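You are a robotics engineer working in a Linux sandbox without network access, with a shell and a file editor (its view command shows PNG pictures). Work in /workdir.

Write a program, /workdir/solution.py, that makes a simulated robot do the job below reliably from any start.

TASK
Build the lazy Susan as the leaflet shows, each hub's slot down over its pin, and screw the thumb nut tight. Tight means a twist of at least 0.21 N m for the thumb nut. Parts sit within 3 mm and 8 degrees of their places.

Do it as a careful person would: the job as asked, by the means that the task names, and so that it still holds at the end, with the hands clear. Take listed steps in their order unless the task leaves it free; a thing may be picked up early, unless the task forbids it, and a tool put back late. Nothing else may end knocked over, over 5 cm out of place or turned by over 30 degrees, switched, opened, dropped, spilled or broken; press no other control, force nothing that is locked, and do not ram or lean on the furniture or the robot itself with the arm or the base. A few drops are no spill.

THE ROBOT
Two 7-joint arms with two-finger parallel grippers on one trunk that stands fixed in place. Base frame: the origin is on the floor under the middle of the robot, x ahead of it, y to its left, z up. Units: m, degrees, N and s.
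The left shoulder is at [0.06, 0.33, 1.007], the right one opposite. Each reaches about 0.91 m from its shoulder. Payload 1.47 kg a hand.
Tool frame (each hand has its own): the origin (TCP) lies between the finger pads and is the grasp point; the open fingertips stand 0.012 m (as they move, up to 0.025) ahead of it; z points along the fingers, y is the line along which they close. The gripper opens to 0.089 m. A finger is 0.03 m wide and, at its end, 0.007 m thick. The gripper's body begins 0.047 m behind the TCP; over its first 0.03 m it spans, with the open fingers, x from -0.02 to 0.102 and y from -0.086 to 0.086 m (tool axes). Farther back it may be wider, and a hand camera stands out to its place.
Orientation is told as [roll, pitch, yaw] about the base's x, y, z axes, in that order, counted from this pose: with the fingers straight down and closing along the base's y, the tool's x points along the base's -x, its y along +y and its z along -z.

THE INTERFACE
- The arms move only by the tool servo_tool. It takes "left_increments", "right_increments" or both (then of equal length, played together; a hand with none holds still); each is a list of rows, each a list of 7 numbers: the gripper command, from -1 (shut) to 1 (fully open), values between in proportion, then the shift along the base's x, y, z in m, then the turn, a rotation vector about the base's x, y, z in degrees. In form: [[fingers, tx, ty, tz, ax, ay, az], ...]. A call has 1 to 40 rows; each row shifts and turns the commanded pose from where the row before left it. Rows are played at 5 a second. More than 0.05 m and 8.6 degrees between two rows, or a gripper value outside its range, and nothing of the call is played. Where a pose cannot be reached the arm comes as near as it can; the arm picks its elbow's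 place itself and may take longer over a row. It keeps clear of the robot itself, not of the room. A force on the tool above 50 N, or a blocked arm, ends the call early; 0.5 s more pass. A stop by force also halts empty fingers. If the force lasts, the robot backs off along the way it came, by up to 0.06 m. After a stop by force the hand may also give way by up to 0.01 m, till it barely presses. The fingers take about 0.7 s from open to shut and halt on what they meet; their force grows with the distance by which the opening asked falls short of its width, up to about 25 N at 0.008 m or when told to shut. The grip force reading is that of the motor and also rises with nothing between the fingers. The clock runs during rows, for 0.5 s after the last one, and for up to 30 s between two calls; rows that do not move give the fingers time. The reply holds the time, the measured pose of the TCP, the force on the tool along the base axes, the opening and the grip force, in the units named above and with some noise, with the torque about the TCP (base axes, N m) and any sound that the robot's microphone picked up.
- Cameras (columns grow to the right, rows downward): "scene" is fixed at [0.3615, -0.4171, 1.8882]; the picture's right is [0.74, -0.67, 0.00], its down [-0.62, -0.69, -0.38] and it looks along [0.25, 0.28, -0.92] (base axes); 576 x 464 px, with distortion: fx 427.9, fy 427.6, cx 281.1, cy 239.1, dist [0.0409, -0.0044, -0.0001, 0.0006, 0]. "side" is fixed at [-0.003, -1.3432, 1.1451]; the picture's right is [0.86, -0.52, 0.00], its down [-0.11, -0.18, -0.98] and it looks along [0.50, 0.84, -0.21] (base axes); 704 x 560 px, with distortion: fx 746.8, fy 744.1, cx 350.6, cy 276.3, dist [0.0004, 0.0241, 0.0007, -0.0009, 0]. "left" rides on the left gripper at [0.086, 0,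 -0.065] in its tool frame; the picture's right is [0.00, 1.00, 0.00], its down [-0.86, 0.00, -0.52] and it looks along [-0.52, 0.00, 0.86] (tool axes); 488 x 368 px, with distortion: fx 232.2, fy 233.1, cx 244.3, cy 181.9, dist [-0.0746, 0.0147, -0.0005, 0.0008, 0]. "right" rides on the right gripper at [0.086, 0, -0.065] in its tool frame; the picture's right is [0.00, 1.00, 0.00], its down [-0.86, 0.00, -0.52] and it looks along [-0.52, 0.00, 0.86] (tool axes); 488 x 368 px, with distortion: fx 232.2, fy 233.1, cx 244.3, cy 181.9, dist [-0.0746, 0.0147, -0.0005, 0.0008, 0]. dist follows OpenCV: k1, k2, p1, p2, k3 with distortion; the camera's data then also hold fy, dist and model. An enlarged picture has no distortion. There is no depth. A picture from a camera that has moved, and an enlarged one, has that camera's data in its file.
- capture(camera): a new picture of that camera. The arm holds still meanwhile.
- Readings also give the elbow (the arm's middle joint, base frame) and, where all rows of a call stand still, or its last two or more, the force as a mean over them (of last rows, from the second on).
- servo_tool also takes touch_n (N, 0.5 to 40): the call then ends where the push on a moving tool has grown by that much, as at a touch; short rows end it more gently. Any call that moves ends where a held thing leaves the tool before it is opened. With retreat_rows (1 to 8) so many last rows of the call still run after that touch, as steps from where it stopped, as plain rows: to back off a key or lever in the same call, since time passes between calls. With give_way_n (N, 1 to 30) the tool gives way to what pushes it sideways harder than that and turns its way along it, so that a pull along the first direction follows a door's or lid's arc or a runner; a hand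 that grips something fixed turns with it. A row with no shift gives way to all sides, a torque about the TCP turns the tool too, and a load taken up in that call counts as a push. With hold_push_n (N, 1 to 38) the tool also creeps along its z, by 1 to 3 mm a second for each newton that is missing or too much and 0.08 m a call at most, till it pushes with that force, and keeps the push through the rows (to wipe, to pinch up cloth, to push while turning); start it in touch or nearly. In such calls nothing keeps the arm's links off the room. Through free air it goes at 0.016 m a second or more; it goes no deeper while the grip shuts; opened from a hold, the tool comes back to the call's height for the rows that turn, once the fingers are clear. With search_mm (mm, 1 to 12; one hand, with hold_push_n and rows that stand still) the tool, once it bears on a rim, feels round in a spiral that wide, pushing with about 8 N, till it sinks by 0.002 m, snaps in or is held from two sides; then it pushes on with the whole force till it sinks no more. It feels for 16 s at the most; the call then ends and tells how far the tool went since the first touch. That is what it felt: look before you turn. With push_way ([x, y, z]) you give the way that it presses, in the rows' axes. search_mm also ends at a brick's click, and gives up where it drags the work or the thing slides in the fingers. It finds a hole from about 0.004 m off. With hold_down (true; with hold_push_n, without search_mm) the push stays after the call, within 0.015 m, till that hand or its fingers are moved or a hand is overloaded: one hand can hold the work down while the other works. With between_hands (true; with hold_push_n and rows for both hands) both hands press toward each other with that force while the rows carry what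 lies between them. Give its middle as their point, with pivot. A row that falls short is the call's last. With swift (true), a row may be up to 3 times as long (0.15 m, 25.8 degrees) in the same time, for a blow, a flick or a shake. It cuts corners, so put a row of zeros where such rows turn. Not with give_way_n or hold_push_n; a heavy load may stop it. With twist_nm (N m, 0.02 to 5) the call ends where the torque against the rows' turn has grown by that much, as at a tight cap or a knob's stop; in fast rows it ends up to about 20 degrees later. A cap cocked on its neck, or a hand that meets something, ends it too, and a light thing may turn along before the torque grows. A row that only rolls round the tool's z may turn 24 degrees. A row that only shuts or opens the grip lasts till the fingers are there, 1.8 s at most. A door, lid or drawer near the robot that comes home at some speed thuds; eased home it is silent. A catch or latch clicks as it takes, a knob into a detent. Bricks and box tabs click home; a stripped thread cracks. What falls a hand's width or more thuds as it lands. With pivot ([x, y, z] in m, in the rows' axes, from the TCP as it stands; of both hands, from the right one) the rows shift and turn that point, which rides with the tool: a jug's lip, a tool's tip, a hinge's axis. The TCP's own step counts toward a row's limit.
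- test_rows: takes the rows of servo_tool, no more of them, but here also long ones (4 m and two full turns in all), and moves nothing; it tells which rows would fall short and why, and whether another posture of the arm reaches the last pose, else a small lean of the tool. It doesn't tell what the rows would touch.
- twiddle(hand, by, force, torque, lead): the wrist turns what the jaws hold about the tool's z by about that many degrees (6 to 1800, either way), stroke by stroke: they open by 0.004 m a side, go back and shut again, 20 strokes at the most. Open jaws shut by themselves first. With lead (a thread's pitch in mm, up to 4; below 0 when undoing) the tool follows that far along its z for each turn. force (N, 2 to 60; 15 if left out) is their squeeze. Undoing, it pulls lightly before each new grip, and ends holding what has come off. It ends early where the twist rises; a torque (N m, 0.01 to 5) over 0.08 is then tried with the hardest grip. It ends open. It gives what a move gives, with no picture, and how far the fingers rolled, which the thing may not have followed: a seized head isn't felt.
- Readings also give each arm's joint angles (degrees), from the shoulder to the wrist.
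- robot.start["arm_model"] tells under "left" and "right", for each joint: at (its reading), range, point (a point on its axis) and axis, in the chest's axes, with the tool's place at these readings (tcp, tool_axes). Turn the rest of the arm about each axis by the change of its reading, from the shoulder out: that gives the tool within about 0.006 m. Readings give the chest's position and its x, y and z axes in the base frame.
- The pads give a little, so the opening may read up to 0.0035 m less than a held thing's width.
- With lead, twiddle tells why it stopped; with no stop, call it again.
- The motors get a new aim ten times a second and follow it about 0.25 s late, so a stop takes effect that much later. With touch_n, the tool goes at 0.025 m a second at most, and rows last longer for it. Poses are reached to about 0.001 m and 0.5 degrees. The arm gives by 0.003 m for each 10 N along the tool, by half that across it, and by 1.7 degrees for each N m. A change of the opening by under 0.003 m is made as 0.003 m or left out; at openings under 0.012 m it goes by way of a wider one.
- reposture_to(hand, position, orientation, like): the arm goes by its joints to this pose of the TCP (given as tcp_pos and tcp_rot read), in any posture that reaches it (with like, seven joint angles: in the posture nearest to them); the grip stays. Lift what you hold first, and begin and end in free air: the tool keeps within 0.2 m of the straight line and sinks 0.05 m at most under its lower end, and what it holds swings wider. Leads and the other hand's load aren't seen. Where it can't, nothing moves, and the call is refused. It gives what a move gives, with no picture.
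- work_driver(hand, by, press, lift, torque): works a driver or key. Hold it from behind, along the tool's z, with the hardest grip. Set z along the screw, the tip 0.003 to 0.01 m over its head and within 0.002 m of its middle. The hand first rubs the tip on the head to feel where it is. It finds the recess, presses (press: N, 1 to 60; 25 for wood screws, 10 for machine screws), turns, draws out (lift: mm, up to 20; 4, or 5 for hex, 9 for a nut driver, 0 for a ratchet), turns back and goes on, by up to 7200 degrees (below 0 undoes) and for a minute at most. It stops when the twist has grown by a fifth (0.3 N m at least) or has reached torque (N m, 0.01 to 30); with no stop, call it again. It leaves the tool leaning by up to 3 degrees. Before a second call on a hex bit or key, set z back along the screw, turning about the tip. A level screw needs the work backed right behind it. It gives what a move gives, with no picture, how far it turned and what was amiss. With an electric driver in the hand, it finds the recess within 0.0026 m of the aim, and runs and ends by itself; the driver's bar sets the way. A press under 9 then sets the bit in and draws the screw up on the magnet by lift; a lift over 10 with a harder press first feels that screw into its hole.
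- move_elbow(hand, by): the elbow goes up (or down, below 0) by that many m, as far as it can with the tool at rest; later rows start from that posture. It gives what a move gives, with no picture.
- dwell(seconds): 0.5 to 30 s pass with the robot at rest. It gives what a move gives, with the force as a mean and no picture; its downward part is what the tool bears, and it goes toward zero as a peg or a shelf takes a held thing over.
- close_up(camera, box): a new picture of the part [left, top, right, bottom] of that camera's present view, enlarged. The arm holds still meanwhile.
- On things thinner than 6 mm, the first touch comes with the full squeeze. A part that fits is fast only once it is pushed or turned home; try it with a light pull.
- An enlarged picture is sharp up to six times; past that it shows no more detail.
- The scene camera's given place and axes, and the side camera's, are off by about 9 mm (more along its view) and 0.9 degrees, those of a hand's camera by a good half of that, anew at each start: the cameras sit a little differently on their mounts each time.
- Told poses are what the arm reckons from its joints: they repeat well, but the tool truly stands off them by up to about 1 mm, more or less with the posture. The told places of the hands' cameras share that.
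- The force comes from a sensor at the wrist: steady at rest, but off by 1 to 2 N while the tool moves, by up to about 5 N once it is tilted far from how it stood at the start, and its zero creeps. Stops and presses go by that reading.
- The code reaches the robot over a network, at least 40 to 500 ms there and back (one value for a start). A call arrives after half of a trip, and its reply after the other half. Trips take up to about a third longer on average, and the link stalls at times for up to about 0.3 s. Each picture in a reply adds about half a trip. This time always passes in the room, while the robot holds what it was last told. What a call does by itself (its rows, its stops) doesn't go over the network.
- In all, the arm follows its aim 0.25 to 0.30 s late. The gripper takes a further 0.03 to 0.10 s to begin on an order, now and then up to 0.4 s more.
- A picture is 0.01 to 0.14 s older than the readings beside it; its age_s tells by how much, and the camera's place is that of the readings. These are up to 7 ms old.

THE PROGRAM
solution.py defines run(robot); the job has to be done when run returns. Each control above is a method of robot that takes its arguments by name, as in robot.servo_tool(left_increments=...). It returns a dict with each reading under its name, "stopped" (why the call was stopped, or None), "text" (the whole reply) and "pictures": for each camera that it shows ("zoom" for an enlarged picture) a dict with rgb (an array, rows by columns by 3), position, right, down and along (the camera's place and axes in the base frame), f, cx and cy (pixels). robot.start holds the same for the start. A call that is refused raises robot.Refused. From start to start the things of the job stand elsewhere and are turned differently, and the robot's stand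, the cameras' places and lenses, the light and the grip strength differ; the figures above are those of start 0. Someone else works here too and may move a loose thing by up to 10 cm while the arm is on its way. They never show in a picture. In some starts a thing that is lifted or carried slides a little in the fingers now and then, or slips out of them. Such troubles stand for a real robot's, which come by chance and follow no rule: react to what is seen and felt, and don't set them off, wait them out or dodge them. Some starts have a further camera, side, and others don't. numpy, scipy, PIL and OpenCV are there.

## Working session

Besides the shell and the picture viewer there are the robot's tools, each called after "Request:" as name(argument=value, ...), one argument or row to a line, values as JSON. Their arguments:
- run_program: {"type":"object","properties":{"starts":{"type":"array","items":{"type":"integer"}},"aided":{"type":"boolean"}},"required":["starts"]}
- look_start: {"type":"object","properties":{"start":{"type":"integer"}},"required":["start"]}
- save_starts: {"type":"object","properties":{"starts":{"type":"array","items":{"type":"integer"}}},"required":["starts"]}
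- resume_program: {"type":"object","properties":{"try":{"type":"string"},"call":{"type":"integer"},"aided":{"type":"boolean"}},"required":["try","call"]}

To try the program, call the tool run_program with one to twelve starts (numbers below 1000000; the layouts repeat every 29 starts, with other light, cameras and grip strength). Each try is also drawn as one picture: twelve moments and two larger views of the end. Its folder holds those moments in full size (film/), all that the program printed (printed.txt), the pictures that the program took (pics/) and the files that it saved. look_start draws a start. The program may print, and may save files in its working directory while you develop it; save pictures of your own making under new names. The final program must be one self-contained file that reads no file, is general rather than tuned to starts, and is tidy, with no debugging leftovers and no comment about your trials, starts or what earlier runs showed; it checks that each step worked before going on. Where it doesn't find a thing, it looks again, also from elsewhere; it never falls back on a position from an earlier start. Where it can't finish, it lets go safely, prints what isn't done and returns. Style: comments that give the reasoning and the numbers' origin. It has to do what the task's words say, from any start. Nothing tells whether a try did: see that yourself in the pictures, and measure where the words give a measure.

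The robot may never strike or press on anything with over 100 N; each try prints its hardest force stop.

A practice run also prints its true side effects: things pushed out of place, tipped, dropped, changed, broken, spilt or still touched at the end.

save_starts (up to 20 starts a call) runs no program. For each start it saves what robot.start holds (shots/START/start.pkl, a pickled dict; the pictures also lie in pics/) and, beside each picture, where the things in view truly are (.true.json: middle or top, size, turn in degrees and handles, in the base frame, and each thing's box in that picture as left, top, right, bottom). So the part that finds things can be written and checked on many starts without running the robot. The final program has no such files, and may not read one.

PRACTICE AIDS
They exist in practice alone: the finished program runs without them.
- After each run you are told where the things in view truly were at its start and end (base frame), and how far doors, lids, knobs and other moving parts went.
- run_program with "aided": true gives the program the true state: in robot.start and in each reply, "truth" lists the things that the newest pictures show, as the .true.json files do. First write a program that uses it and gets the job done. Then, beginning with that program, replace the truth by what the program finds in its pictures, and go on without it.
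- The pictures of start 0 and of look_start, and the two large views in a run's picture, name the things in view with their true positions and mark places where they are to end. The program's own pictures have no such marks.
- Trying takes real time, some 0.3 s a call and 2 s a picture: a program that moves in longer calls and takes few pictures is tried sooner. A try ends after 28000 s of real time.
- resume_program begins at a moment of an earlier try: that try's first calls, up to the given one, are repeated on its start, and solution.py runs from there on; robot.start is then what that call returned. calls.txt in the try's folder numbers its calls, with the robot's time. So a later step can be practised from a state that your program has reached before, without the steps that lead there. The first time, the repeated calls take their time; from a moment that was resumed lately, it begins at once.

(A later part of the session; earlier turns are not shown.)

```bash
cd /workdir; cat src/00_head.py src/10_geometry.py src/40_hand.py
```

```text
"""Build the lazy Susan: pole, two tiers (pin, hub, ring, shelf, collar), pivot plate and thumb nut.

Everything is located by laying a part's known outline over the edges in the hand cameras' pictures.
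Lengths are in m and angles in degrees, except inside fits, where small turns are in radians.
"""
from collections import namedtuple
from contextlib import suppress
from functools import partial
from itertools import product

import cv2
import numpy as np
from scipy.spatial.transform import Rotation

# ---------------------------------------------------------------- the kit, as measured in close-ups

TABLE = 0.740                 # height of the table top
BASE_HALF, BASE_TOP = 0.1098, TABLE + 0.0114
SOCKET_TOP, SOCKET_R = TABLE + 0.042, 0.0189
SLOT_HALF = (0.0043, 0.0096)              # the socket's slot; its long side lies along the base's y

# The pole's own frame: origin in the middle of its shoulder, z up the pole, x along the cross holes.
POLE_R, POLE_LENGTH = 0.0095, 0.2247      # from the shoulder to the top face
TANG_HALF, TANG_LENGTH = (0.004, 0.0093), 0.025
STUD_R, STUD_LENGTH, PITCH = 0.004, 0.0208, 0.00125
HOLE_R, HOLE_HEIGHTS = 0.0034, (0.020, 0.1355)
POLE_ON_REST = TABLE + 0.019              # height of its axis as it is laid out

PIN_R, PIN_HALF = 0.003, 0.025
PIN_ON_REST = TABLE + 0.0165
PIN_THROUGH = 0.028                       # from this depth on, a pin's tip shows behind the pole

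# radius and height are those of what the fingers take (for a shelf, its boss); bore is the hole's
# radius, bevel its lead-in; grip is how high over the part's underside the fingers' low corner goes.
Round = namedtuple("Round", "radius height bore bevel grip")
ROUND = {
    "hub": Round(0.0219, 0.022, 0.010, 0.0008, 0.005),
    "ring": Round(0.0209, 0.008, 0.010, 0.0007, 0.0018),
    "shelf": Round(0.017, 0.030, 0.010, 0.0003, 0.011),
    "collar": Round(0.0159, 0.014, 0.010, 0.0006, 0.003),
    "plate": Round(0.0269, 0.012, 0.0044, 0.0007, 0.002),
    "nut": Round(0.0158, 0.015, 0.0046, 0.0008, 0.0035),
}
TRAY_R, TRAY_HEIGHT = 0.128, 0.026        # a shelf's rim
TRAY_FLOOR = 0.004                        # the thickness of its floor
DOT_R, DOT_CIRCLE = 0.0018, 0.020         # the four dots on either face of the pivot plate
NOTCH_WIDTH = 0.007                       # the slot in a hub's underside
HUB_DROP = 0.006                          # a seated hub's underside is this far under its pin's axis

# ---------------------------------------------------------------- the gripper, in its tool frame

FULL_OPENING = 0.089
PAD_HALF = 0.0147
# A finger's pad, back and links as blocks: half width along x, then corners as (y, z) from the pad's tip.
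FINGER_BLOCKS = [(0.0158, [(-0.0006, -0.0005), (0.008, -0.0005), (0.008, -0.04), (-0.0006, -0.04)]),
                 (0.0158, [(0.005, -0.0185), (0.0125, -0.0185), (0.0125, -0.04), (0.005, -0.04)]),
                 (0.021, [(0.0, -0.038), (0.016, -0.038), (0.045, -0.066), (0.045, -0.07), (0.0, -0.07)])]
# Ranges along x, y and z of the body's front, the body and wrist, the box under it and the camera.
BODY_BOXES = [((-0.02, 0.04), (-0.05, 0.05), (-0.06, -0.047)), ((-0.032, 0.045), (-0.05, 0.05), (-0.24, -0.08)),
              ((-0.054, -0.04), (-0.028, 0.028), (-0.14, -0.081)), ((0.06, 0.102), (-0.04, 0.04), (-0.09, -0.052))]
CAMERA_AT = np.array([0.086, 0.0, -0.065])
CAMERA_AXES = np.array([[0.0, 1.0, 0.0], [-0.8561, 0.0, -0.5168], [-0.5168, 0.0, 0.8561]])

ORIGIN, UP = np.zeros(3), np.array([0.0, 0.0, 1.0])


def fingertip(opening):
    """How far the tips stand ahead of the TCP: they swing on 55 mm links, from 12 mm (open) to 25 mm."""
    return np.sqrt(0.055 ** 2 - (opening / 2 - 0.009) ** 2) - 0.030


def low_corner(opening):
    """The pads' corner that is lowest with the camera on top."""
    return np.array([-PAD_HALF, 0, fingertip(opening)])

# ---------------------------------------------------------------- geometry

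def unit(v):
    return np.asarray(v, float) / np.linalg.norm(v)


def rotation(vector):
    """Rotation matrix of a rotation vector in radians."""
    angle = np.linalg.norm(vector)
    if angle < 1e-12:
        return np.eye(3)
    x, y, z = np.asarray(vector) / angle
    k = np.array([[0, -z, y], [z, 0, -x], [-y, x, 0]])
    return np.eye(3) + np.sin(angle) * k + (1 - np.cos(angle)) * k @ k


def about(axis, degrees):
    return rotation(np.radians(degrees) * unit(axis))


def yawed(degrees):
    return about(UP, degrees)


def turn_of(matrix):
    """Rotation vector in degrees."""
    return Rotation.from_matrix(matrix).as_rotvec(degrees=True)


def swing(a, b):
    """The least rotation that takes direction a to direction b."""
    axis = np.cross(unit(a), unit(b))
    sine = np.linalg.norm(axis)
    return rotation(axis / sine * np.arctan2(sine, unit(a) @ unit(b))) if sine > 1e-9 else np.eye(3)


def heading(degrees):
    return yawed(degrees)[:, 0]


def azimuth(v):
    return float(np.degrees(np.arctan2(v[1], v[0])))


def wrap(degrees, period=360):
    return (degrees + period / 2) % period - period / 2


def at_height(p, z):
    return np.array([p[0], p[1], z])


def apart(a, b):
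    """The distance between two places on the map."""
    return np.hypot(a[0] - b[0], a[1] - b[1])


def tool(towards, pitch=60):
    """Tool axes with the camera on top and the fingers tipped up from straight down by pitch."""
    s, c = np.sin(np.radians(pitch)), np.cos(np.radians(pitch))
    return yawed(towards) @ np.array([[c, 0, s], [0, -1, 0], [s, 0, -c]])


# An outline is an array of shape (2, n, 3): n points on a thing's edges, and the edges' directions.

def segment(a, b, n):
    a, b = np.asarray(a, float), np.asarray(b, float)
    steps = (np.arange(n)[:, None] + 0.5) / n
    return np.array([a + steps * (b - a), np.tile(unit(b - a), (n, 1))])


def arc(radius, z, n, middle=0.0, half=np.pi):
    a = middle + half * (2 * (np.arange(n) + 0.5) / n - 1)
    return np.array([np.c_[radius * np.cos(a), radius * np.sin(a), np.full(n, z)],
                     np.c_[-np.sin(a), np.cos(a), np.zeros(n)]])


def rectangle(half_x, half_y, z, n):
    corners = np.array([[half_x, half_y, z], [-half_x, half_y, z], [-half_x, -half_y, z], [half_x, -half_y, z]])
    return join(*[segment(0.9 * a + 0.1 * b, 0.1 * a + 0.9 * b, n) for a, b in zip(corners, np.roll(corners, 1, 0))])


def flanks(eye, radius, z0, z1, n):
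    """The two lines that bound a cylinder round the z axis, as seen from eye."""
    middle, half = np.arctan2(eye[1], eye[0]), np.arccos(min(radius / np.hypot(eye[0], eye[1]), 1))
    sides = [radius * np.array([np.cos(a), np.sin(a), 0]) for a in (middle - half, middle + half)]
    return join(*[segment(side + z0 * UP, side + z1 * UP, n) for side in sides])


def join(*outlines):
    return np.concatenate(outlines, axis=1)


def placed(outline, origin, axes=np.eye(3)):
    points, directions = outline @ axes.T
    return np.array([points + origin, directions])



# ---------------------------------------------------------------- arms and hands

class Unfinished(Exception):
    """The job cannot go on; the text tells why."""


class Mishap(Exception):
    """A step went wrong in a way that a new attempt may mend."""


class Slipped(Mishap):
    def __init__(self, kind, place):
        super().__init__(f"the {kind} slipped out of the fingers")
        self.place = place


class Arm:
    """An arm's kinematics, to tell which poses it reaches and in which posture."""

    def __init__(self, start, side):
        model, chest = start["arm_model"][side], np.array(start["chest position"])
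        self.readings, self.limits = np.array(model["at"]), np.array(model["range"])
        self.points, self.directions = np.array(model["point"]) + chest, np.array(model["axis"])
        self.tcp, self.axes = np.array(model["tcp"]) + chest, np.array(model["tool_axes"]).T
        self.shoulder = self.points[0]

    def solve(self, tcp, axes, seed):
        """Joint angles near seed that reach a pose (damped Newton steps), or None."""
        joints = np.array(seed, float)
        for _ in range(60):
            turn, shift, points, directions = np.eye(3), np.zeros(3), [], []
            for point, direction, change in zip(self.points, self.directions, joints - self.readings):
                points.append(turn @ point + shift)
                directions.append(turn @ direction)
                own = about(direction, change)
                turn, shift = turn @ own, shift + turn @ (point - own @ point)
            here = turn @ self.tcp + shift
            error = np.r_[tcp - here, 0.3 * np.radians(turn_of(axes @ (turn @ self.axes).T))]
            if np.linalg.norm(error) < 3e-4:
                return joints
            slopes = np.r_[np.cross(directions, here - points).T, 0.3 * np.transpose(directions)]
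            step = np.degrees(slopes.T @ np.linalg.solve(slopes @ slopes.T + 1e-4 * np.eye(6), error))
            joints = np.clip(joints + step * min(1, 20 / np.abs(step).max()), *(self.limits + [2, -2]).T)
        return None

    def follow(self, joints, poses):
        """The joint angles after rows through poses: the arm, too, takes the least steps of its joints."""
        for pose in poses:
            if joints is not None:
                joints = self.solve(*pose, joints)
        return joints


def line(start, end, point=ORIGIN, step=0.04, turn=8.0):
    """Poses (tcp, axes), one a row, that lead a point of the tool straight from one pose to another."""
    (a, a_axes), (b, b_axes) = start, end
    whole = turn_of(b_axes @ a_axes.T)
    a, b = a + a_axes @ point, b + b_axes @ point
    n = int(max(np.linalg.norm(b - a) / step, np.linalg.norm(whole) / turn)) + 1
    turned = [rotation(np.radians(whole) * (i + 1) / n) @ a_axes for i in range(n)]
    return [(a + (b - a) * (i + 1) / n - axes @ point, axes) for i, axes in enumerate(turned)]


# What a hand holds: its place and axes in the tool frame, and the opening that it was taken with.
Load = namedtuple("Load", "kind place axes width")

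# The robot's [roll, pitch, yaw] count from these tool axes.
FINGERS_DOWN = np.diag([-1.0, 1.0, -1.0])

# Elbow up and the wrist bent forward: from here the arm reaches both the table and the pole's top.
ELBOW_UP = (0, 25, 0, 140, 0, -50, 0)


class Hand:
    """One hand. Each move is reckoned from the pose last read, so a stop leaves no error behind."""

    def __init__(self, robot, side):
        self.robot, self.side, self.sign = robot, side, 1 if side == "left" else -1
        self.arm = Arm(robot.start, side)
        self.home = np.array([0.55, 0.38 * self.sign - 0.06, 0.89])
        self.home_axes = tool(self.facing(self.home))
        self.mount = np.zeros(7)
        self.height_error = 0.0     # how much too high this arm reckons things
        self.order = FULL_OPENING
        self.load = None
        self.read(robot.start)

    def read(self, reply):
        self.tcp, self.force, self.moment, self.joints = (
            np.array(reply[f"{self.side}_{name}"]) for name in ("tcp_pos", "ft_force", "moment", "joint angles"))
        self.axes = Rotation.from_euler("xyz", reply[f"{self.side}_tcp_rot"], degrees=True).as_matrix() @ FINGERS_DOWN
        self.opening, self.stopped = reply[f"{self.side}_opening"], reply.get("stopped")
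        if self.load and self.opening < self.load.width - 0.004:
            load, self.load = self.load, None
            raise Slipped(load.kind, self.at(load.place))

    @property
    def pose(self):
        return self.tcp, self.axes

    @property
    def astray(self):
        """Far from ELBOW_UP. Rows that pass near a straight wrist swing the elbow out, and may flip the wrist."""
        return abs(self.joints[2]) > 40 or abs(self.joints[4]) > 90 or self.joints[5] > 20

    def at(self, point):
        """Where a point of the tool frame is."""
        return self.tcp + self.axes @ point

    def facing(self, place):
        """The azimuth from the shoulder to a place: the way of pointing that suits the arm best."""
        return azimuth(place - self.arm.shoulder)

    def reaches(self, tcp, axes, seed=ELBOW_UP):
        """With the elbow bent by 50 degrees, there are some 2 cm to spare."""
        joints = self.arm.solve(tcp, axes, seed)
        return joints is not None and joints[3] > 50

    def play(self, poses, settle=2, **options):
        """Pass through poses, then stand for some rows: the arm runs 0.3 s late and pictures need it at rest."""
        fingers = min(2 * self.order / FULL_OPENING - 1, 1)
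        rows = [[fingers, *(b - a), *turn_of(b_axes @ a_axes.T)] for (a, a_axes), (b, b_axes) in zip([self.pose] + poses, poses)]
        rows += [[fingers, 0, 0, 0, 0, 0, 0]] * settle
        for first in range(0, len(rows), 40):
            self.read(self.robot.servo_tool(**{self.side + "_increments": np.array(rows[first:first + 40]).tolist()}, **options))
            if self.stopped:
                break

    def is_at(self, tcp, axes, within=0.004):
        return np.linalg.norm(self.tcp - tcp) < within and np.linalg.norm(turn_of(axes @ self.axes.T)) < 2

    def go(self, place, axes=None, point=ORIGIN, step=0.04, within=0.004):
        """Bring a point of the tool straight to a place, through free air."""
        axes = self.axes if axes is None else axes
        goal = place - axes @ point, axes
        for _ in range(3):
            self.play(line(self.pose, goal, point, step))
            if not self.stopped and np.linalg.norm(self.tcp - goal[0]) > 0.002:
                self.play([], 2)    # near a straight wrist the arm runs later still
            if self.stopped:
                raise Mishap(f"the {self.side} arm was stopped: {self.stopped}")
            if self.is_at(*goal, within):
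                return
            self.lift_elbow()
        raise Mishap(f"the {self.side} arm does not reach {np.round(goal[0], 2)}")

    def shift(self, by, step=0.04):
        self.go(self.tcp + by, step=step)

    def aim(self, place, axes=None, point=ORIGIN):
        """Like go, but as exactly as the motors' 1 mm steps allow."""
        axes = self.axes if axes is None else axes
        for _ in range(3):
            self.go(place, axes, point, 0.01)
            if np.abs(self.at(point) - place).max() < 0.0006:
                break

    def feel(self, place, force, point=ORIGIN, step=0.003):
        """Bring a point towards a place till the tool is pushed back by force; tell how far it fell short."""
        way = unit(place - self.at(point))
        self.play(line(self.pose, (place - self.axes @ point, self.axes), step=step), touch_n=force)
        return (place - self.at(point)) @ way

    def lift_elbow(self):
        self.read(self.robot.move_elbow(hand=self.side, by=0.3))

    def reposture(self, tcp, axes, seed):
        joints = self.arm.solve(tcp, axes, seed)
        if joints is None:
            raise Mishap(f"the {self.side} arm does not reach {np.round(tcp, 2)}")
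        angles = Rotation.from_matrix(axes @ FINGERS_DOWN).as_euler("xyz", degrees=True)
        # The robot's search for a way may fail once and succeed when asked again; a refusal moves nothing.
        for _ in range(4):
            with suppress(self.robot.Refused):
                return self.read(self.robot.reposture_to(hand=self.side, position=tcp.tolist(),
                                                         orientation=angles.tolist(), like=joints.tolist()))
        raise Mishap(f"the {self.side} arm finds no way to its new posture")

    def set_fingers(self, opening):
        self.order = opening
        self.play([], 3)

    def grasp(self, kind, place, axes, width):
        """Shut on a thing with this place, axes and width. The pads centre it, and give by up to 3.5 mm."""
        self.set_fingers(0)
        if not width - 0.0036 < self.opening < width + 0.002:
            self.set_fingers(width + 0.016)
            raise Mishap(f"the fingers did not shut on the {kind}")
        self.load = Load(kind, self.axes.T @ (place - self.tcp) * [1, 0, 1], self.axes.T @ axes, self.opening)

    def release(self, room=0.016):
        width, self.load = self.load.width, None
        self.set_fingers(width + room)

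    def held(self):
        """Place and axes of what the hand holds."""
        return self.at(self.load.place), self.axes @ self.load.axes

    def saw_held(self, place, axes):
        self.load = self.load._replace(place=self.axes.T @ (place - self.tcp), axes=self.axes.T @ axes)

    def picture(self, place, half):
        if place is None:
            return self.robot.capture(camera=self.side)["pictures"][self.side]
        camera = self.robot.start["pictures"][self.side]
        size = np.array(camera["rgb"].shape[1::-1])
        q = CAMERA_AXES @ (self.axes.T @ (place - self.tcp) - CAMERA_AT - self.mount[:3])
        reach = size * min(half * camera["f"] / q[2] / size[1], 0.45)
        middle = np.clip(camera["f"] * q[:2] / q[2] + [camera["cx"], camera["cy"]], reach, size - reach)
        return self.robot.close_up(camera=self.side, box=np.r_[middle - reach, middle + reach].tolist())["pictures"]["zoom"]

    def look(self, place=None, half=None):
        """The camera's whole picture, or an enlarged one that shows half (m) above and below a place.
        A picture is older than the camera's place that comes with it, so the arm must have been at rest."""
        for creep in (0.0015, 0.0004, 0.0004, 0.0004):
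            before, view = self.tcp, View(self.picture(place, half), self.opening, self.mount)
            self.tcp, self.axes = view.tcp, view.tool_axes
            if np.linalg.norm(self.tcp - before) < creep:
                break
        return view
```

```bash
cd /workdir; cat src/45_bench.py; sed -n 1,330p src/50_job.py
```

```text
# ---------------------------------------------------------------- what lies where, and ways round it

# A box with half sizes (x, y) about its centre, turned by yaw and padded by radius, between two heights.
# A round one may be hollow within a smaller radius.
Block = namedtuple("Block", "centre yaw half radius low high hollow", defaults=[-1])

SMALL_PARTS = ("pin", *COLOUR)
TABLE_TOP = Block(ORIGIN, 0, (2, 2), 0, 0, TABLE)
LEAFLET = Block(np.array([1.15, 0.25, 0]), 0, (0.2, 0.3), 0, 0, 1.02)


def drum(centre, radius, low, high):
    return Block(centre, 0, (0, 0), radius, low, high)


def block_of(thing):
    """The room that a loose thing takes up, with the rest that a pin or the pole lies on."""
    if thing.kind == "pin":
        return Block(thing.place, thing.yaw, (PIN_HALF, 0.015), 0, TABLE, thing.place[2] + 0.004)
    if thing.kind == "pole":
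        return Block(thing.place, thing.yaw, (0.125, 0), 0.016, TABLE, thing.place[2] + POLE_R)
    radius = TRAY_R if thing.kind == "shelf" else ROUND[thing.kind].radius
    return drum(thing.place, radius, TABLE, thing.place[2] + ROUND[thing.kind].height)


def corners_of(block):
    """Points round a block's top and bottom."""
    rim = arc(1, 0, 24)[0]
    rim = (block.radius * rim + np.sign(rim) * [*block.half, 0]) @ yawed(block.yaw).T
    return np.vstack([rim + at_height(block.centre, z) for z in (block.low, block.high)])


def hand_shape(opening, load=None):
    """Points of the gripper and of a large load, in the tool frame and some 25 mm apart at most."""
    tip, w = fingertip(opening), opening / 2
    back = [(0, 0), (0.0074, 0), (0.0074, -0.01), (0.0125, -0.0185), (0.016, -0.038), (0.03, -0.052), (0.045, -0.066)]
    points = [[[x, side * (w + y), tip + z] for x in (-PAD_HALF, 0, PAD_HALF) for side in (1, -1) for y, z in back]]
    for box in BODY_BOXES:
        steps = [np.linspace(low, high, int((high - low) / 0.03) + 2) for low, high in box]
        points.append(np.stack(np.meshgrid(*steps), -1).reshape(-1, 3))
    if load and load.kind == "shelf":
        tray = join(arc(TRAY_R, TRAY_HEIGHT, 36), *[arc(r, 0, round(280 * r)) for r in np.linspace(0.025, TRAY_R, 5)])
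        points.append(placed(tray, load.place, load.axes)[0])
    elif load and load.kind == "pole":
        points.append(placed(segment(-TANG_LENGTH * UP, (POLE_LENGTH + STUD_LENGTH) * UP, 20), load.place, load.axes)[0])
    return np.vstack(points)


def beside(block, points):
    """How far points lie outside a block on the map."""
    out = np.abs((points - block.centre) @ yawed(block.yaw))[..., :2] - block.half
    from_box = np.linalg.norm(np.maximum(out, 0), axis=-1) + np.minimum(out.max(-1), 0)
    return np.maximum(from_box - block.radius, block.hollow - from_box)


def clearance(shape, poses, blocks):
    """For each pose, how far a shape stays from the nearest block."""
    points = np.array([tcp + shape @ axes.T for tcp, axes in poses])
    z = points[..., 2]
    return np.min([np.max([beside(b, points), b.low - z, z - b.high], 0).min(1) for b in blocks], 0)


class Bench:
    """The map of the table. Things may be moved unseen, so it only tells where to look first."""

    def __init__(self):
        self.things = []                # loose parts
        self.rests, self.stack = [], []  # blocks: empty rests, and what has been built
        self.socket, self.yaw = None, 0.0
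        self.top = None                 # the middle of the pole's top face

    def base_blocks(self):
        if self.socket is None:
            return []
        board = Block(self.socket, self.yaw, (BASE_HALF, BASE_HALF), 0.003, TABLE, BASE_TOP)
        return [board, drum(self.socket, SOCKET_R, TABLE, SOCKET_TOP), *[b._replace(centre=self.socket) for b in self.stack]]

    def blocks(self):
        return [LEAFLET, *self.base_blocks(), *self.rests, *map(block_of, self.things)]

    def blocks_round(self, thing):
        """What the fingers have to keep clear of in taking a thing. Of a tray that it lies in, only
        the rim and the boss count, and nothing else that it lies on."""
        blocks = []
        for b in [LEAFLET, *self.base_blocks(), *self.rests, *[block_of(t) for t in self.things if t is not thing]]:
            if beside(b, thing.place) > 0.005 or b.low > thing.place[2] + 0.002:
                blocks.append(b)
            elif b.radius == TRAY_R:
                blocks += [b._replace(hollow=TRAY_R - 0.006), b._replace(radius=ROUND["shelf"].radius)]
        return blocks

    def floors(self):
        """The board and the trays, on which a part may come down, as blocks that end at their floors."""
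        return self.base_blocks()[:1] + [b._replace(high=b.low + TRAY_FLOOR) for b in self.blocks() if b.radius == TRAY_R]

    def floor_under(self, place):
        return max([TABLE] + [f.high for f in self.floors() if beside(f, place) < 0 and f.high < place[2] + 0.002])

    @property
    def has_shelf(self):
        return any(block.radius == TRAY_R for block in self.stack)

    def over_pole(self, place):
        return self.top is not None and apart(place, self.top) < 0.02

    def free_place(self, hand, farthest, beyond=0.0):
        """A place on the table before a hand's shoulder, up to x = farthest, with room for a small part
        and the fingers, and as much room again a little way beyond it."""
        places = np.mgrid[0.56:farthest:0.02, -0.16:0.17:0.02, 0:1].reshape(3, -1).T + [0, hand.arm.shoulder[1], TABLE]
        room = np.min([beside(block, places + [x, 0, 0]) for block in self.blocks() for x in (0, beyond)], 0)
        return places[np.argmax(np.minimum(room, 0.06) - 0.05 * np.linalg.norm(places - hand.home, axis=1))]

    def enter(self, found):
        """Add sightings, each in place of the worse and older ones at its place."""
        kept = []
        for thing in sorted(found, key=lambda t: -t.score) + self.things:
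            large = thing.kind in ("shelf", "pole")
            if all(apart(thing.place, t.place) > (0.15 if large and t.kind == thing.kind else 0.03) for t in kept):
                kept.append(thing)
        self.things = kept

    def prune(self, wanted):
        """A sighting is false or stale once there are as many newer and better ones as such parts are loose."""
        self.things = [t for i, t in enumerate(self.things)
                       if sum(s.kind == t.kind and s.score >= t.score for s in self.things[:i]) < wanted.count(t.kind)]

    def see_base(self, view):
        """From afar it is found only to 5 mm, so what is known stays unless it has clearly moved."""
        found = spot(view, "base")
        if found and (self.socket is None or apart(found[0].place, self.socket) > 0.008):
            self.socket, self.yaw = found[0].place, found[0].yaw
            if self.top is not None:
                self.top = at_height(self.socket, self.top[2])
        return bool(found)

    def update(self, view, kinds, sought=None):
        """Enter the things of these kinds that a picture shows on the table, and return them. The base and
        the shelves are masked first, since their edges and bosses resemble the smaller parts; on them,
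        only the sought kind is looked for."""
        raised = [t for floor in self.floors() if sought in SMALL_PARTS for t in spot(view, sought, floor.high)
                  if beside(floor, t.place) < 0.01 and apart(t.place, floor.centre) > 0.03]
        for block in self.base_blocks():
            view.hide(corners_of(block))
        shelves = spot(view, "shelf") if "shelf" in kinds else []
        self.enter(shelves)
        for shelf in self.all("shelf"):
            view.hide(corners_of(block_of(shelf)))
        others = raised + [t for kind in kinds - {"shelf"} for t in spot(view, kind)]
        self.enter(others)
        return [t for t in self.things if any(t is s for s in shelves + others)]

    def all(self, kind):
        return [t for t in self.things if t.kind == kind]

    def forget(self, thing):
        self.things = [t for t in self.things if t is not thing]

    def route(self, hand, goal):
        """Poses that lead a hand to a goal pose 2 cm clear of everything: straight, or by up to two corners."""
        shape, blocks = hand_shape(max(hand.opening, hand.order), hand.load), self.blocks() + [TABLE_TOP]
        ends = [hand.pose, goal]

        def room(poses):
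            # Near the shoulder and high up, the upper arm stands upright and the elbow may swing anywhere.
            out = np.array([tcp for tcp, _ in poses]) - hand.arm.shoulder
            return np.minimum(clearance(shape, poses, blocks), np.hypot(out[:, 0], out[:, 1]) - 0.8 * out[:, 2] - 0.555)

        def slack(a, b):
            poses = line(a, b, step=0.015)
            # Near either end no more room is asked for than there is.
            asked = [min(0.02, *[there - 0.002 + 0.2 * np.linalg.norm(tcp - end[0]) for end, there in zip(ends, at_ends)])
                     for tcp, _ in poses]
            return (room(poses) - asked).min()

        def corners(tcp, axes):
            """Behind and over an end, and round the pole. The hand swings along with the arm, which spares the wrist."""
            highest = max(hand.tcp[2], goal[0][2]) + 0.015
            places = [at_height(tcp - back * heading(azimuth(axes[:, 2])), z) for back in (0, 0.06, 0.12)
                      for z in (tcp[2], tcp[2] + 0.03, tcp[2] + 0.07, highest)]
            if self.socket is not None:
                places += [at_height(self.socket + r * heading(hand.sign * a), z) for r in (0.2, 0.3)
                           for a in (75, 100, 135, 170) for z in (0.88, highest)]
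            return [(place, yawed(hand.facing(place) - hand.facing(tcp)) @ axes) for place in places]

        def length(pair):
            places = np.array([hand.tcp, pair[0][1][0], pair[1][1][0], goal[0]])
            legs = np.linalg.norm(np.diff(places, axis=0), axis=1)
            return legs.sum() + 0.03 * (legs > 0.001).sum()

        at_ends = room(ends)
        firsts = [(slack(hand.pose, corner), corner) for corner in corners(*hand.pose)]
        lasts = [(slack(corner, goal), corner) for corner in corners(*goal)]
        best, way = -0.008, None
        for (first, a), (last, b) in sorted(product(firsts, lasts), key=length):
            if min(first, last) > best and (worst := min(first, last, slack(a, b))) > best:
                best, way = worst, [a, b, goal]
                if best >= 0:
                    break
        if way is None:
            raise Mishap(f"no free way for the {hand.side} hand")
        return way


# ---------------------------------------------------------------- the job

# The tool's axes in the pole's frame, and where the pole's axis passes between the pads.
POLE_GRIP, POLE_IN_TOOL = tool(68, 90), np.array([0, 0, 0.018])
MIDDLE = np.array([0.75, -0.06, TABLE])   # of the room that the work takes up
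TIGHT = 0.21        # N m, from the task
WRIST_LEVEL = 18    # with the right hand's fingers down, its last joint reads 0 at this azimuth of the camera


class Job:
    def __init__(self, robot):
        self.left, self.right = self.hands = Hand(robot, "left"), Hand(robot, "right")
        self.bench, self.refused = Bench(), robot.Refused
        self.wanted = ["pole", "plate", "nut"] + ["pin", "hub", "ring", "shelf", "collar"] * 2
        # A step that went wrong goes on from what these tell.
        self.attempts = 0
        self.worker = self.right    # the hand that fetched the step's part
        self.taken = None           # that part, and the pose that it was taken in
        self.way_back = []          # poses that it has been swung through since
        self.awkward = None         # where the usual grip failed
        self.lost_at = MIDDLE       # where a part last slipped
        self.on_pole = False        # whether the part has left the fingers on the pole
        self.pin_depth = None       # how deep the pin that is being fitted sticks in its hole
        self.pin_yaw = 0.0          # the way that the newest pin lies in its hole
        self.nut_turns, self.nut_missed = 0.0, False

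    # ------------------------------------------------------------ moving about and looking

    def other(self, hand):
        return self.left if hand is self.right else self.right

    def hand_for(self, place):
        """The hand on that side of the table, with the other one out of its way."""
        hand = self.left if place[1] > MIDDLE[1] + 0.04 else self.right
        self.park(self.other(hand))
        if hand.astray:
            self.park(hand)
        return hand

    def travel(self, hand, place, axes, point=ORIGIN, within=0.004):
        for corner in self.bench.route(hand, (place - axes @ point, axes)):
            if not hand.is_at(*corner):
                hand.go(*corner, within=within)

    def park(self, hand):
        """Out of the other hand's way, before its own shoulder, where there is room to right the arm."""
        if hand.sign * (hand.tcp[1] - hand.home[1]) < -0.02 or hand.tcp[2] < hand.home[2] - 0.02 or hand.astray:
            self.travel(hand, hand.home, hand.home_axes)
        if hand.astray:
            hand.reposture(*hand.pose, ELBOW_UP)

    def overlook(self, hand, place, turn=0, heights=(0.095, 0.15, 0.24)):
        """Bring a camera over a place, from as near to a side and as low as there is room for."""
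        floor = at_height(place, self.bench.floor_under(place))
        sides = hand.facing(place) + np.array(sorted(range(-40, 41, 20), key=lambda side: abs(side - turn)))
        poses = [(floor + up * UP - 0.085 * heading(side), tool(side)) for up in heights for side in sides]
        room = clearance(hand_shape(hand.order), poses, self.bench.blocks())
        for i in np.argsort(-np.minimum(room, 0.015), kind="stable"):
            if room[i] > 0.005 and hand.reaches(*poses[i]):
                return self.travel(hand, *poses[i])
        raise Mishap(f"no room to look at {np.round(place, 2)}")

    @property
    def side(self):
        """Each attempt looks from another side."""
        return (0, -20, 20, -40, 40)[self.attempts % 5]

    def scan(self, hand, sought=None):
        seen = self.bench.update(hand.look(), set(self.wanted), sought)
        self.bench.prune(self.wanted)
        return seen

    def survey(self):
        """Two pictures of each half of the table, with the fingers shut so that they hide little."""
        for hand, outer, inner in ((self.left, 0.38, 0.14), (self.right, -0.50, -0.26)):
            hand.reposture(np.array([0.52, outer, 0.89]), tool(0, 56), ELBOW_UP)
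            hand.set_fingers(0)
            self.scan(hand)
            hand.go(np.array([0.52, inner, 0.89]), tool(-10 * hand.sign, 56))
            view = hand.look()
            self.bench.see_base(view)
            self.bench.update(view, set(self.wanted))
        self.bench.prune(self.wanted)

    def search(self, kind, found):
        """Look at one part of the table and of the trays after another, from where a thing was lost
        outward, till found() is true."""
        places = [np.array([x, y, TABLE]) for x in (0.6, 0.8) for y in (-0.52, -0.3, -0.1, 0.12, 0.36)]
        places += [at_height(f.centre + 0.07 * heading(a), f.high) for f in self.bench.floors() if f.low > TABLE for a in (120, -120)]
        for place in [self.lost_at] + sorted(places, key=lambda p: apart(p, self.lost_at)):
            if found():
                return
            hand = self.hand_for(place)
            hand.order = 0
            with suppress(Mishap):
                self.overlook(hand, place, self.side, (0.15, 0.2, 0.26))
                self.scan(hand, kind)

    def find_base(self):
        """The base is loose, so after a mishap it may be elsewhere, with the pole if that stands in it."""
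        for hand in self.hands:
            self.park(self.other(hand))
            hand.order = 0
            self.travel(hand, np.array([0.52, MIDDLE[1] + 0.2 * hand.sign, 0.89]), tool(self.side / 2 - 20 * hand.sign, 56))
            if self.bench.see_base(hand.look()):
                return
        if self.bench.socket is None:
            raise Mishap("the base is not to be seen")

    def misplacement(self, socket):
        """How far a place of the base lies outside the zone in which both arms can do their work at the pole.
        The fingers need 3 cm between the board and the lying pole; after a mishap, 4 cm are asked for."""
        left, right = (apart(socket, hand.arm.shoulder) for hand in self.hands)
        board = self.bench.base_blocks()[0]._replace(centre=socket)
        crowding = [0.04 - beside(board, pole.place) for pole in self.bench.all("pole") if self.attempts]
        return max(left - 0.866, right - 0.79, 0.68 - right, abs(socket[1] + 0.1) - 0.06, *crowding)

    def slide_base_back(self):
        """Slide a base that has been pushed out of that zone back by its socket, no farther than needed."""
        bench, start = self.bench, self.bench.socket
        board = np.mgrid[-1:1:12j, -1:1:12j, 0:1].reshape(3, -1).T * BASE_HALF + (BASE_TOP - SOCKET_TOP - 0.005) * UP
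        blocks = [*bench.rests, *map(block_of, bench.things)]

        def cost(goal):
            room = clearance(board, [(place, yawed(bench.yaw)) for place in np.linspace(start, goal, 5)[1:]], blocks).min()
            return apart(start, goal) - 10 * min(room, 0.008)

        places = start + np.mgrid[-0.15:0.16:0.01, -0.15:0.16:0.01, 0:1].reshape(3, -1).T
        goal = min((place for place in places if self.misplacement(place) < -0.01), key=cost)
        hand = self.left if start[1] > 0 else self.right
        self.park(self.other(hand))
        # The pads take the socket's upper 15 mm, with their middles at its widest.
        point = low_corner(2 * SOCKET_R) + tool(0).T @ [-0.008, 0, 0.015]
        hand.order = 2 * SOCKET_R + 0.03
        self.travel(hand, start + 0.02 * UP - 0.05 * heading(hand.facing(start)), tool(hand.facing(start)), point)
        socket, bench.yaw, share = locate_base(hand.look(), start, bench.yaw)
        if share < 0.6 or hand.feel(socket, 4, point, 0.005) > 0.003:
            hand.shift(0.03 * UP)
            raise Mishap("the base is not where it was seen")
        hand.grasp("base", socket, np.eye(3), 2 * SOCKET_R)
        short = hand.feel(goal, 15, point, 0.005)
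        hand.release(0.03)
        bench.socket = at_height(hand.at(point), SOCKET_TOP)
        self.leave(hand)
        bench.socket, bench.yaw, _ = locate_base(hand.look(), bench.socket, bench.yaw)
        self.park(hand)
        if short > 0.01:
            raise Mishap("the base does not slide")

    def calibrate(self, hand):
        """Three pictures of the socket from different sides tell how the hand's camera truly sits."""
        if self.attempts or self.bench.socket is None:
            self.find_base()
        self.park(self.other(hand))
        views = []
        for turn, offset, opening in ((0, (-0.07, 0, 0.04), 0.05), (-14, (-0.06, 0.04, 0.11), FULL_OPENING),
                                      (12, (-0.1, -0.04, 0.05), 0.02)):
            towards = hand.facing(self.bench.socket) + turn
            hand.order = opening
            self.travel(hand, self.bench.socket + yawed(towards) @ np.multiply(offset, [1, hand.sign, 1]), tool(towards))
            views.append(hand.look())
        mount, socket, yaw, share = calibrate_on_base(views, self.bench.socket, self.bench.yaw)
        if share < 0.7:
            raise Mishap("the base is not where it was seen")
        hand.mount, hand.height_error = mount, socket[2] - SOCKET_TOP
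        self.bench.socket, self.bench.yaw = socket, yaw

    # ------------------------------------------------------------ fetching

    def choose(self, kind):
        """A thing that has come down on another one goes first, else the one nearest to the pole, since
        the shelves will overhang it. Returns the hand for it, too."""
        bench, count = self.bench, self.wanted.count(kind)
        self.search(kind, lambda: len(bench.all(kind)) >= count)
        likeliest = sorted(bench.all(kind), key=lambda t: -t.score)[:count]
        if not likeliest:
            raise Mishap(f"no {kind} is to be seen")
        thing = min(likeliest, key=lambda t: (-bench.floor_under(t.place), apart(t.place, bench.socket)))
        # A pin is taken along its length, so what counts is the side where the wrist will be.
        wrist = thing.place - 0.25 * heading(wrap(thing.yaw, 180)) * (kind == "pin" and abs(wrap(thing.yaw, 180)) < 50)
        self.worker = self.hand_for(self.right.home if kind == "pole" else wrist)
        return self.worker, thing

    def confirm(self, hand, thing):
        """Look at a thing from a hand's width away, which also brings the map of its surroundings up to date."""
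        hand.order = {"pole": 0, "pin": 0.02}.get(thing.kind, 0.06)
        self.overlook(hand, thing.place, self.side)
        self.bench.forget(thing)
        for seen in self.scan(hand, thing.kind):
            if seen.kind == thing.kind and apart(seen.place, thing.place) < (0.08 if thing.kind == "pole" else 0.04):
                return seen
        raise Mishap(f"the {thing.kind} is not where it was seen")

    def roomiest(self, thing, opening, place, options):
        """Of grips (tool axes, the tool's point that goes to place, cost in degrees), the one that best
        keeps clear of other things, and the room that it has."""
        shape, blocks = hand_shape(opening), self.bench.blocks_round(thing)
        room = np.min([clearance(shape, [(place + up * UP - axes @ point, axes) for axes, point, _ in options], blocks)
                       for up in (0, 0.015)], 0)
        # Up to 8 mm of room, each mm is worth 10 degrees of a less handy grip.
        best = np.argmax(1e4 * np.minimum(room, 0.008) - [cost for _, _, cost in options])
        return options[best][0], options[best][1], room[best]

    def take(self, hand, thing, place, axes, width, lift):
        hand.grasp(thing.kind, place, axes, width)
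        self.bench.forget(thing)
        self.taken, self.way_back, self.awkward = (thing, hand.pose), [], None
        hand.shift(lift * UP, step=0.012)

    def is_awkward(self, thing):
        return self.awkward is not None and apart(self.awkward, thing.place) < 0.015

    def fetch_round(self, hand, thing):
        """Take a round part by its sides with the pads' low corners, which leaves its bore open to view."""
        kind, part = thing.kind, ROUND[thing.kind]
        thing = self.confirm(hand, thing)
        view = hand.look(thing.place + part.height * UP, 0.04)
        foot, _ = locate_lying(view, kind, thing.place)
        axes, towards = np.eye(3), hand.facing(foot)
        turns = [(turn, abs(turn)) for turn in range(-40, 41, 5)]
        upside_down = kind == "hub" and shows_notch_on_top(view, foot)
        if kind == "hub" and not upside_down and not self.is_awkward(thing):
            slot, score = locate_notch(view, foot)
            if score < 0.15:
                raise Mishap("the hub's slot is not to be seen")
            axes = yawed(slot)
            # The turn from the slot to the tool is kept at the pole, where the slot must lie along the pin.
            at_pole = hand.facing(self.bench.socket)
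            turns = [(wrap(slot + at_pole + there - self.pin_yaw - towards, 180), there) for there in range(-21, 22, 3)]
            turns = [(here, max(abs(here), 2 * abs(there))) for here, there in turns]
        # The part's middle lies 1.5 mm behind the corner, so that the pads take it at its widest.
        point = low_corner(2 * part.radius) - tool(0).T @ [0.0015, 0, part.grip]
        hand.order = 2 * part.radius + 0.016
        grip, _, room = self.roomiest(thing, hand.order, foot, [(tool(towards + turn), point, cost) for turn, cost in turns])
        if kind != "shelf" and (room < 0 or self.is_awkward(thing) or not hand.reaches(foot - grip @ point, grip)):
            self.lay_in_the_open(hand, thing, foot, axes)
            raise Mishap(f"the {kind} lay awkwardly")
        self.awkward = foot
        self.travel(hand, foot + (part.height + 0.018) * UP, grip, point)
        foot, share = locate_lying(hand.look(foot + part.height * UP, 0.04), kind, foot)
        if share < 0.6:
            raise Mishap(f"the {kind} is not where it was seen")
        hand.go(foot + (part.height + 0.005) * UP, grip, point)
        if hand.feel(foot, 3, point, 0.004) > 0.003:
            hand.shift(0.04 * UP)
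            raise Mishap(f"the fingers met something beside the {kind}")
        self.take(hand, thing, foot, axes, 2 * part.radius, 0.045)
        if upside_down:
            self.turn_over(hand, thing)
            raise Mishap("the hub lay upside down")

    def turn_over(self, hand, thing):
        """Two quarter turns about the line between the pads. Between them the part stands on its rim,
        and the fingers stay round it so that it cannot roll away. With the fingers tipped back, the
        arm reaches only 0.55 m and the camera hangs low, 0.11 m beyond them."""
        part, goal = ROUND[thing.kind], self.bench.free_place(hand, 0.59, 0.11)
        before, after = tool(hand.facing(goal)), tool(hand.facing(goal), -30)
        middle = hand.load.place + part.height / 2 * hand.load.axes[:, 2]
        self.travel(hand, goal + 0.05 * UP, before, middle)
        hand.go(goal + 0.05 * UP, after, middle)
        hand.feel(goal + (part.radius - 0.005) * UP, 3, middle)
        hand.release(0.008)
        # Taken here, both the part on its rim and the part laid flat leave the pads clear of the table.
        place, middle = hand.at(middle), np.array([0.004, 0, fingertip(2 * part.radius) - 0.005])
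        hand.go(place + 0.001 * UP, before, middle, 0.01)
        hand.grasp(thing.kind, place, np.eye(3), 2 * part.radius)
        hand.shift(0.02 * UP)
        hand.go(goal + 0.05 * UP, after, middle)
        hand.feel(goal, 3, middle)
        hand.release()
        self.bench.enter([thing._replace(place=goal)])
        hand.shift(0.05 * UP)
        hand.go(goal + 0.1 * UP, before)

    def lay_in_the_open(self, hand, thing, place, axes):
        """Take a small part from above, and lay it where and how the usual grip can take it.
        axes have x along a pin or a hub's slot."""
        is_pin = thing.kind == "pin"
        towards, low = hand.facing(place), place + (-0.004 if is_pin else 0.002) * UP

        def seed(grip):
            return towards, 30, 0, 100, 0, 30, wrap(towards - azimuth(grip[:, 0]))

        # A pin that lies along a wall is taken by its ends.
        ways = [(2 * PIN_R, (0, 180)), (2 * PIN_HALF, (90, 270))] if is_pin else [(2 * ROUND[thing.kind].radius, range(0, 360, 15))]
        for width, turns in ways:
            options = []
            for pitch, turn in product((0, 30, 45), turns):
                grip, corner = axes @ tool(turn, pitch), low_corner(width)
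                if abs(seed(grip)[6]) < 130 and hand.reaches(place + 0.04 * UP - grip @ corner, grip, seed(grip)):
                    options += [(grip, corner * [x, 1, 1], pitch + abs(seed(grip)[6]) / 4 + 20 * abs(x))
                                for x in ([1] if pitch else [0, 0.7, -0.7])]
            if options:
                grip, point, room = self.roomiest(thing, width + 0.013, low, options)
                if room > -0.001:
                    break
        else:
            raise Mishap(f"the fingers cannot get at the {thing.kind}")
        hand.order = width + 0.013
        self.travel(hand, hand.home, hand.axes)
        hand.reposture(hand.home + 0.02 * UP, grip, seed(grip))
        self.travel(hand, low + 0.035 * UP, grip, point)
        hand.feel(low, 3, point)
        self.take(hand, thing, place, axes, width, 0.04)
        goal = self.bench.free_place(hand, 0.71) + PIN_R * is_pin * UP
        skew = wrap(azimuth(grip[:, 0]) - azimuth(axes[:, 0]))
        level = yawed(hand.facing(goal) + wrap(skew, 180) - skew)
        self.travel(hand, goal + 0.02 * UP, level @ hand.load.axes.T, hand.load.place)
        hand.feel(goal - 0.015 * UP, 3, hand.load.place)
        hand.release(0.012)
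        self.bench.enter([thing._replace(place=goal, yaw=azimuth(level[:, 0]))])
        hand.shift(0.1 * UP)
        self.travel(hand, hand.home, hand.axes)
        hand.reposture(hand.home, hand.home_axes, ELBOW_UP)

    def put_back(self, hand):
        """Set what the hand holds down where it came from. A wide swing is undone the way it was
        made, since the shortest way round may run the wrist into its stop."""
        thing, (tcp, axes) = self.taken
        self.park(self.other(hand))
        while self.way_back:
            hand.go(*self.way_back.pop())
        self.travel(hand, tcp + 0.03 * UP, axes)
        hand.feel(tcp - 0.005 * UP, 3)
        hand.release(0.012)
        hand.shift(0.045 * UP)
        self.bench.enter([thing])
```

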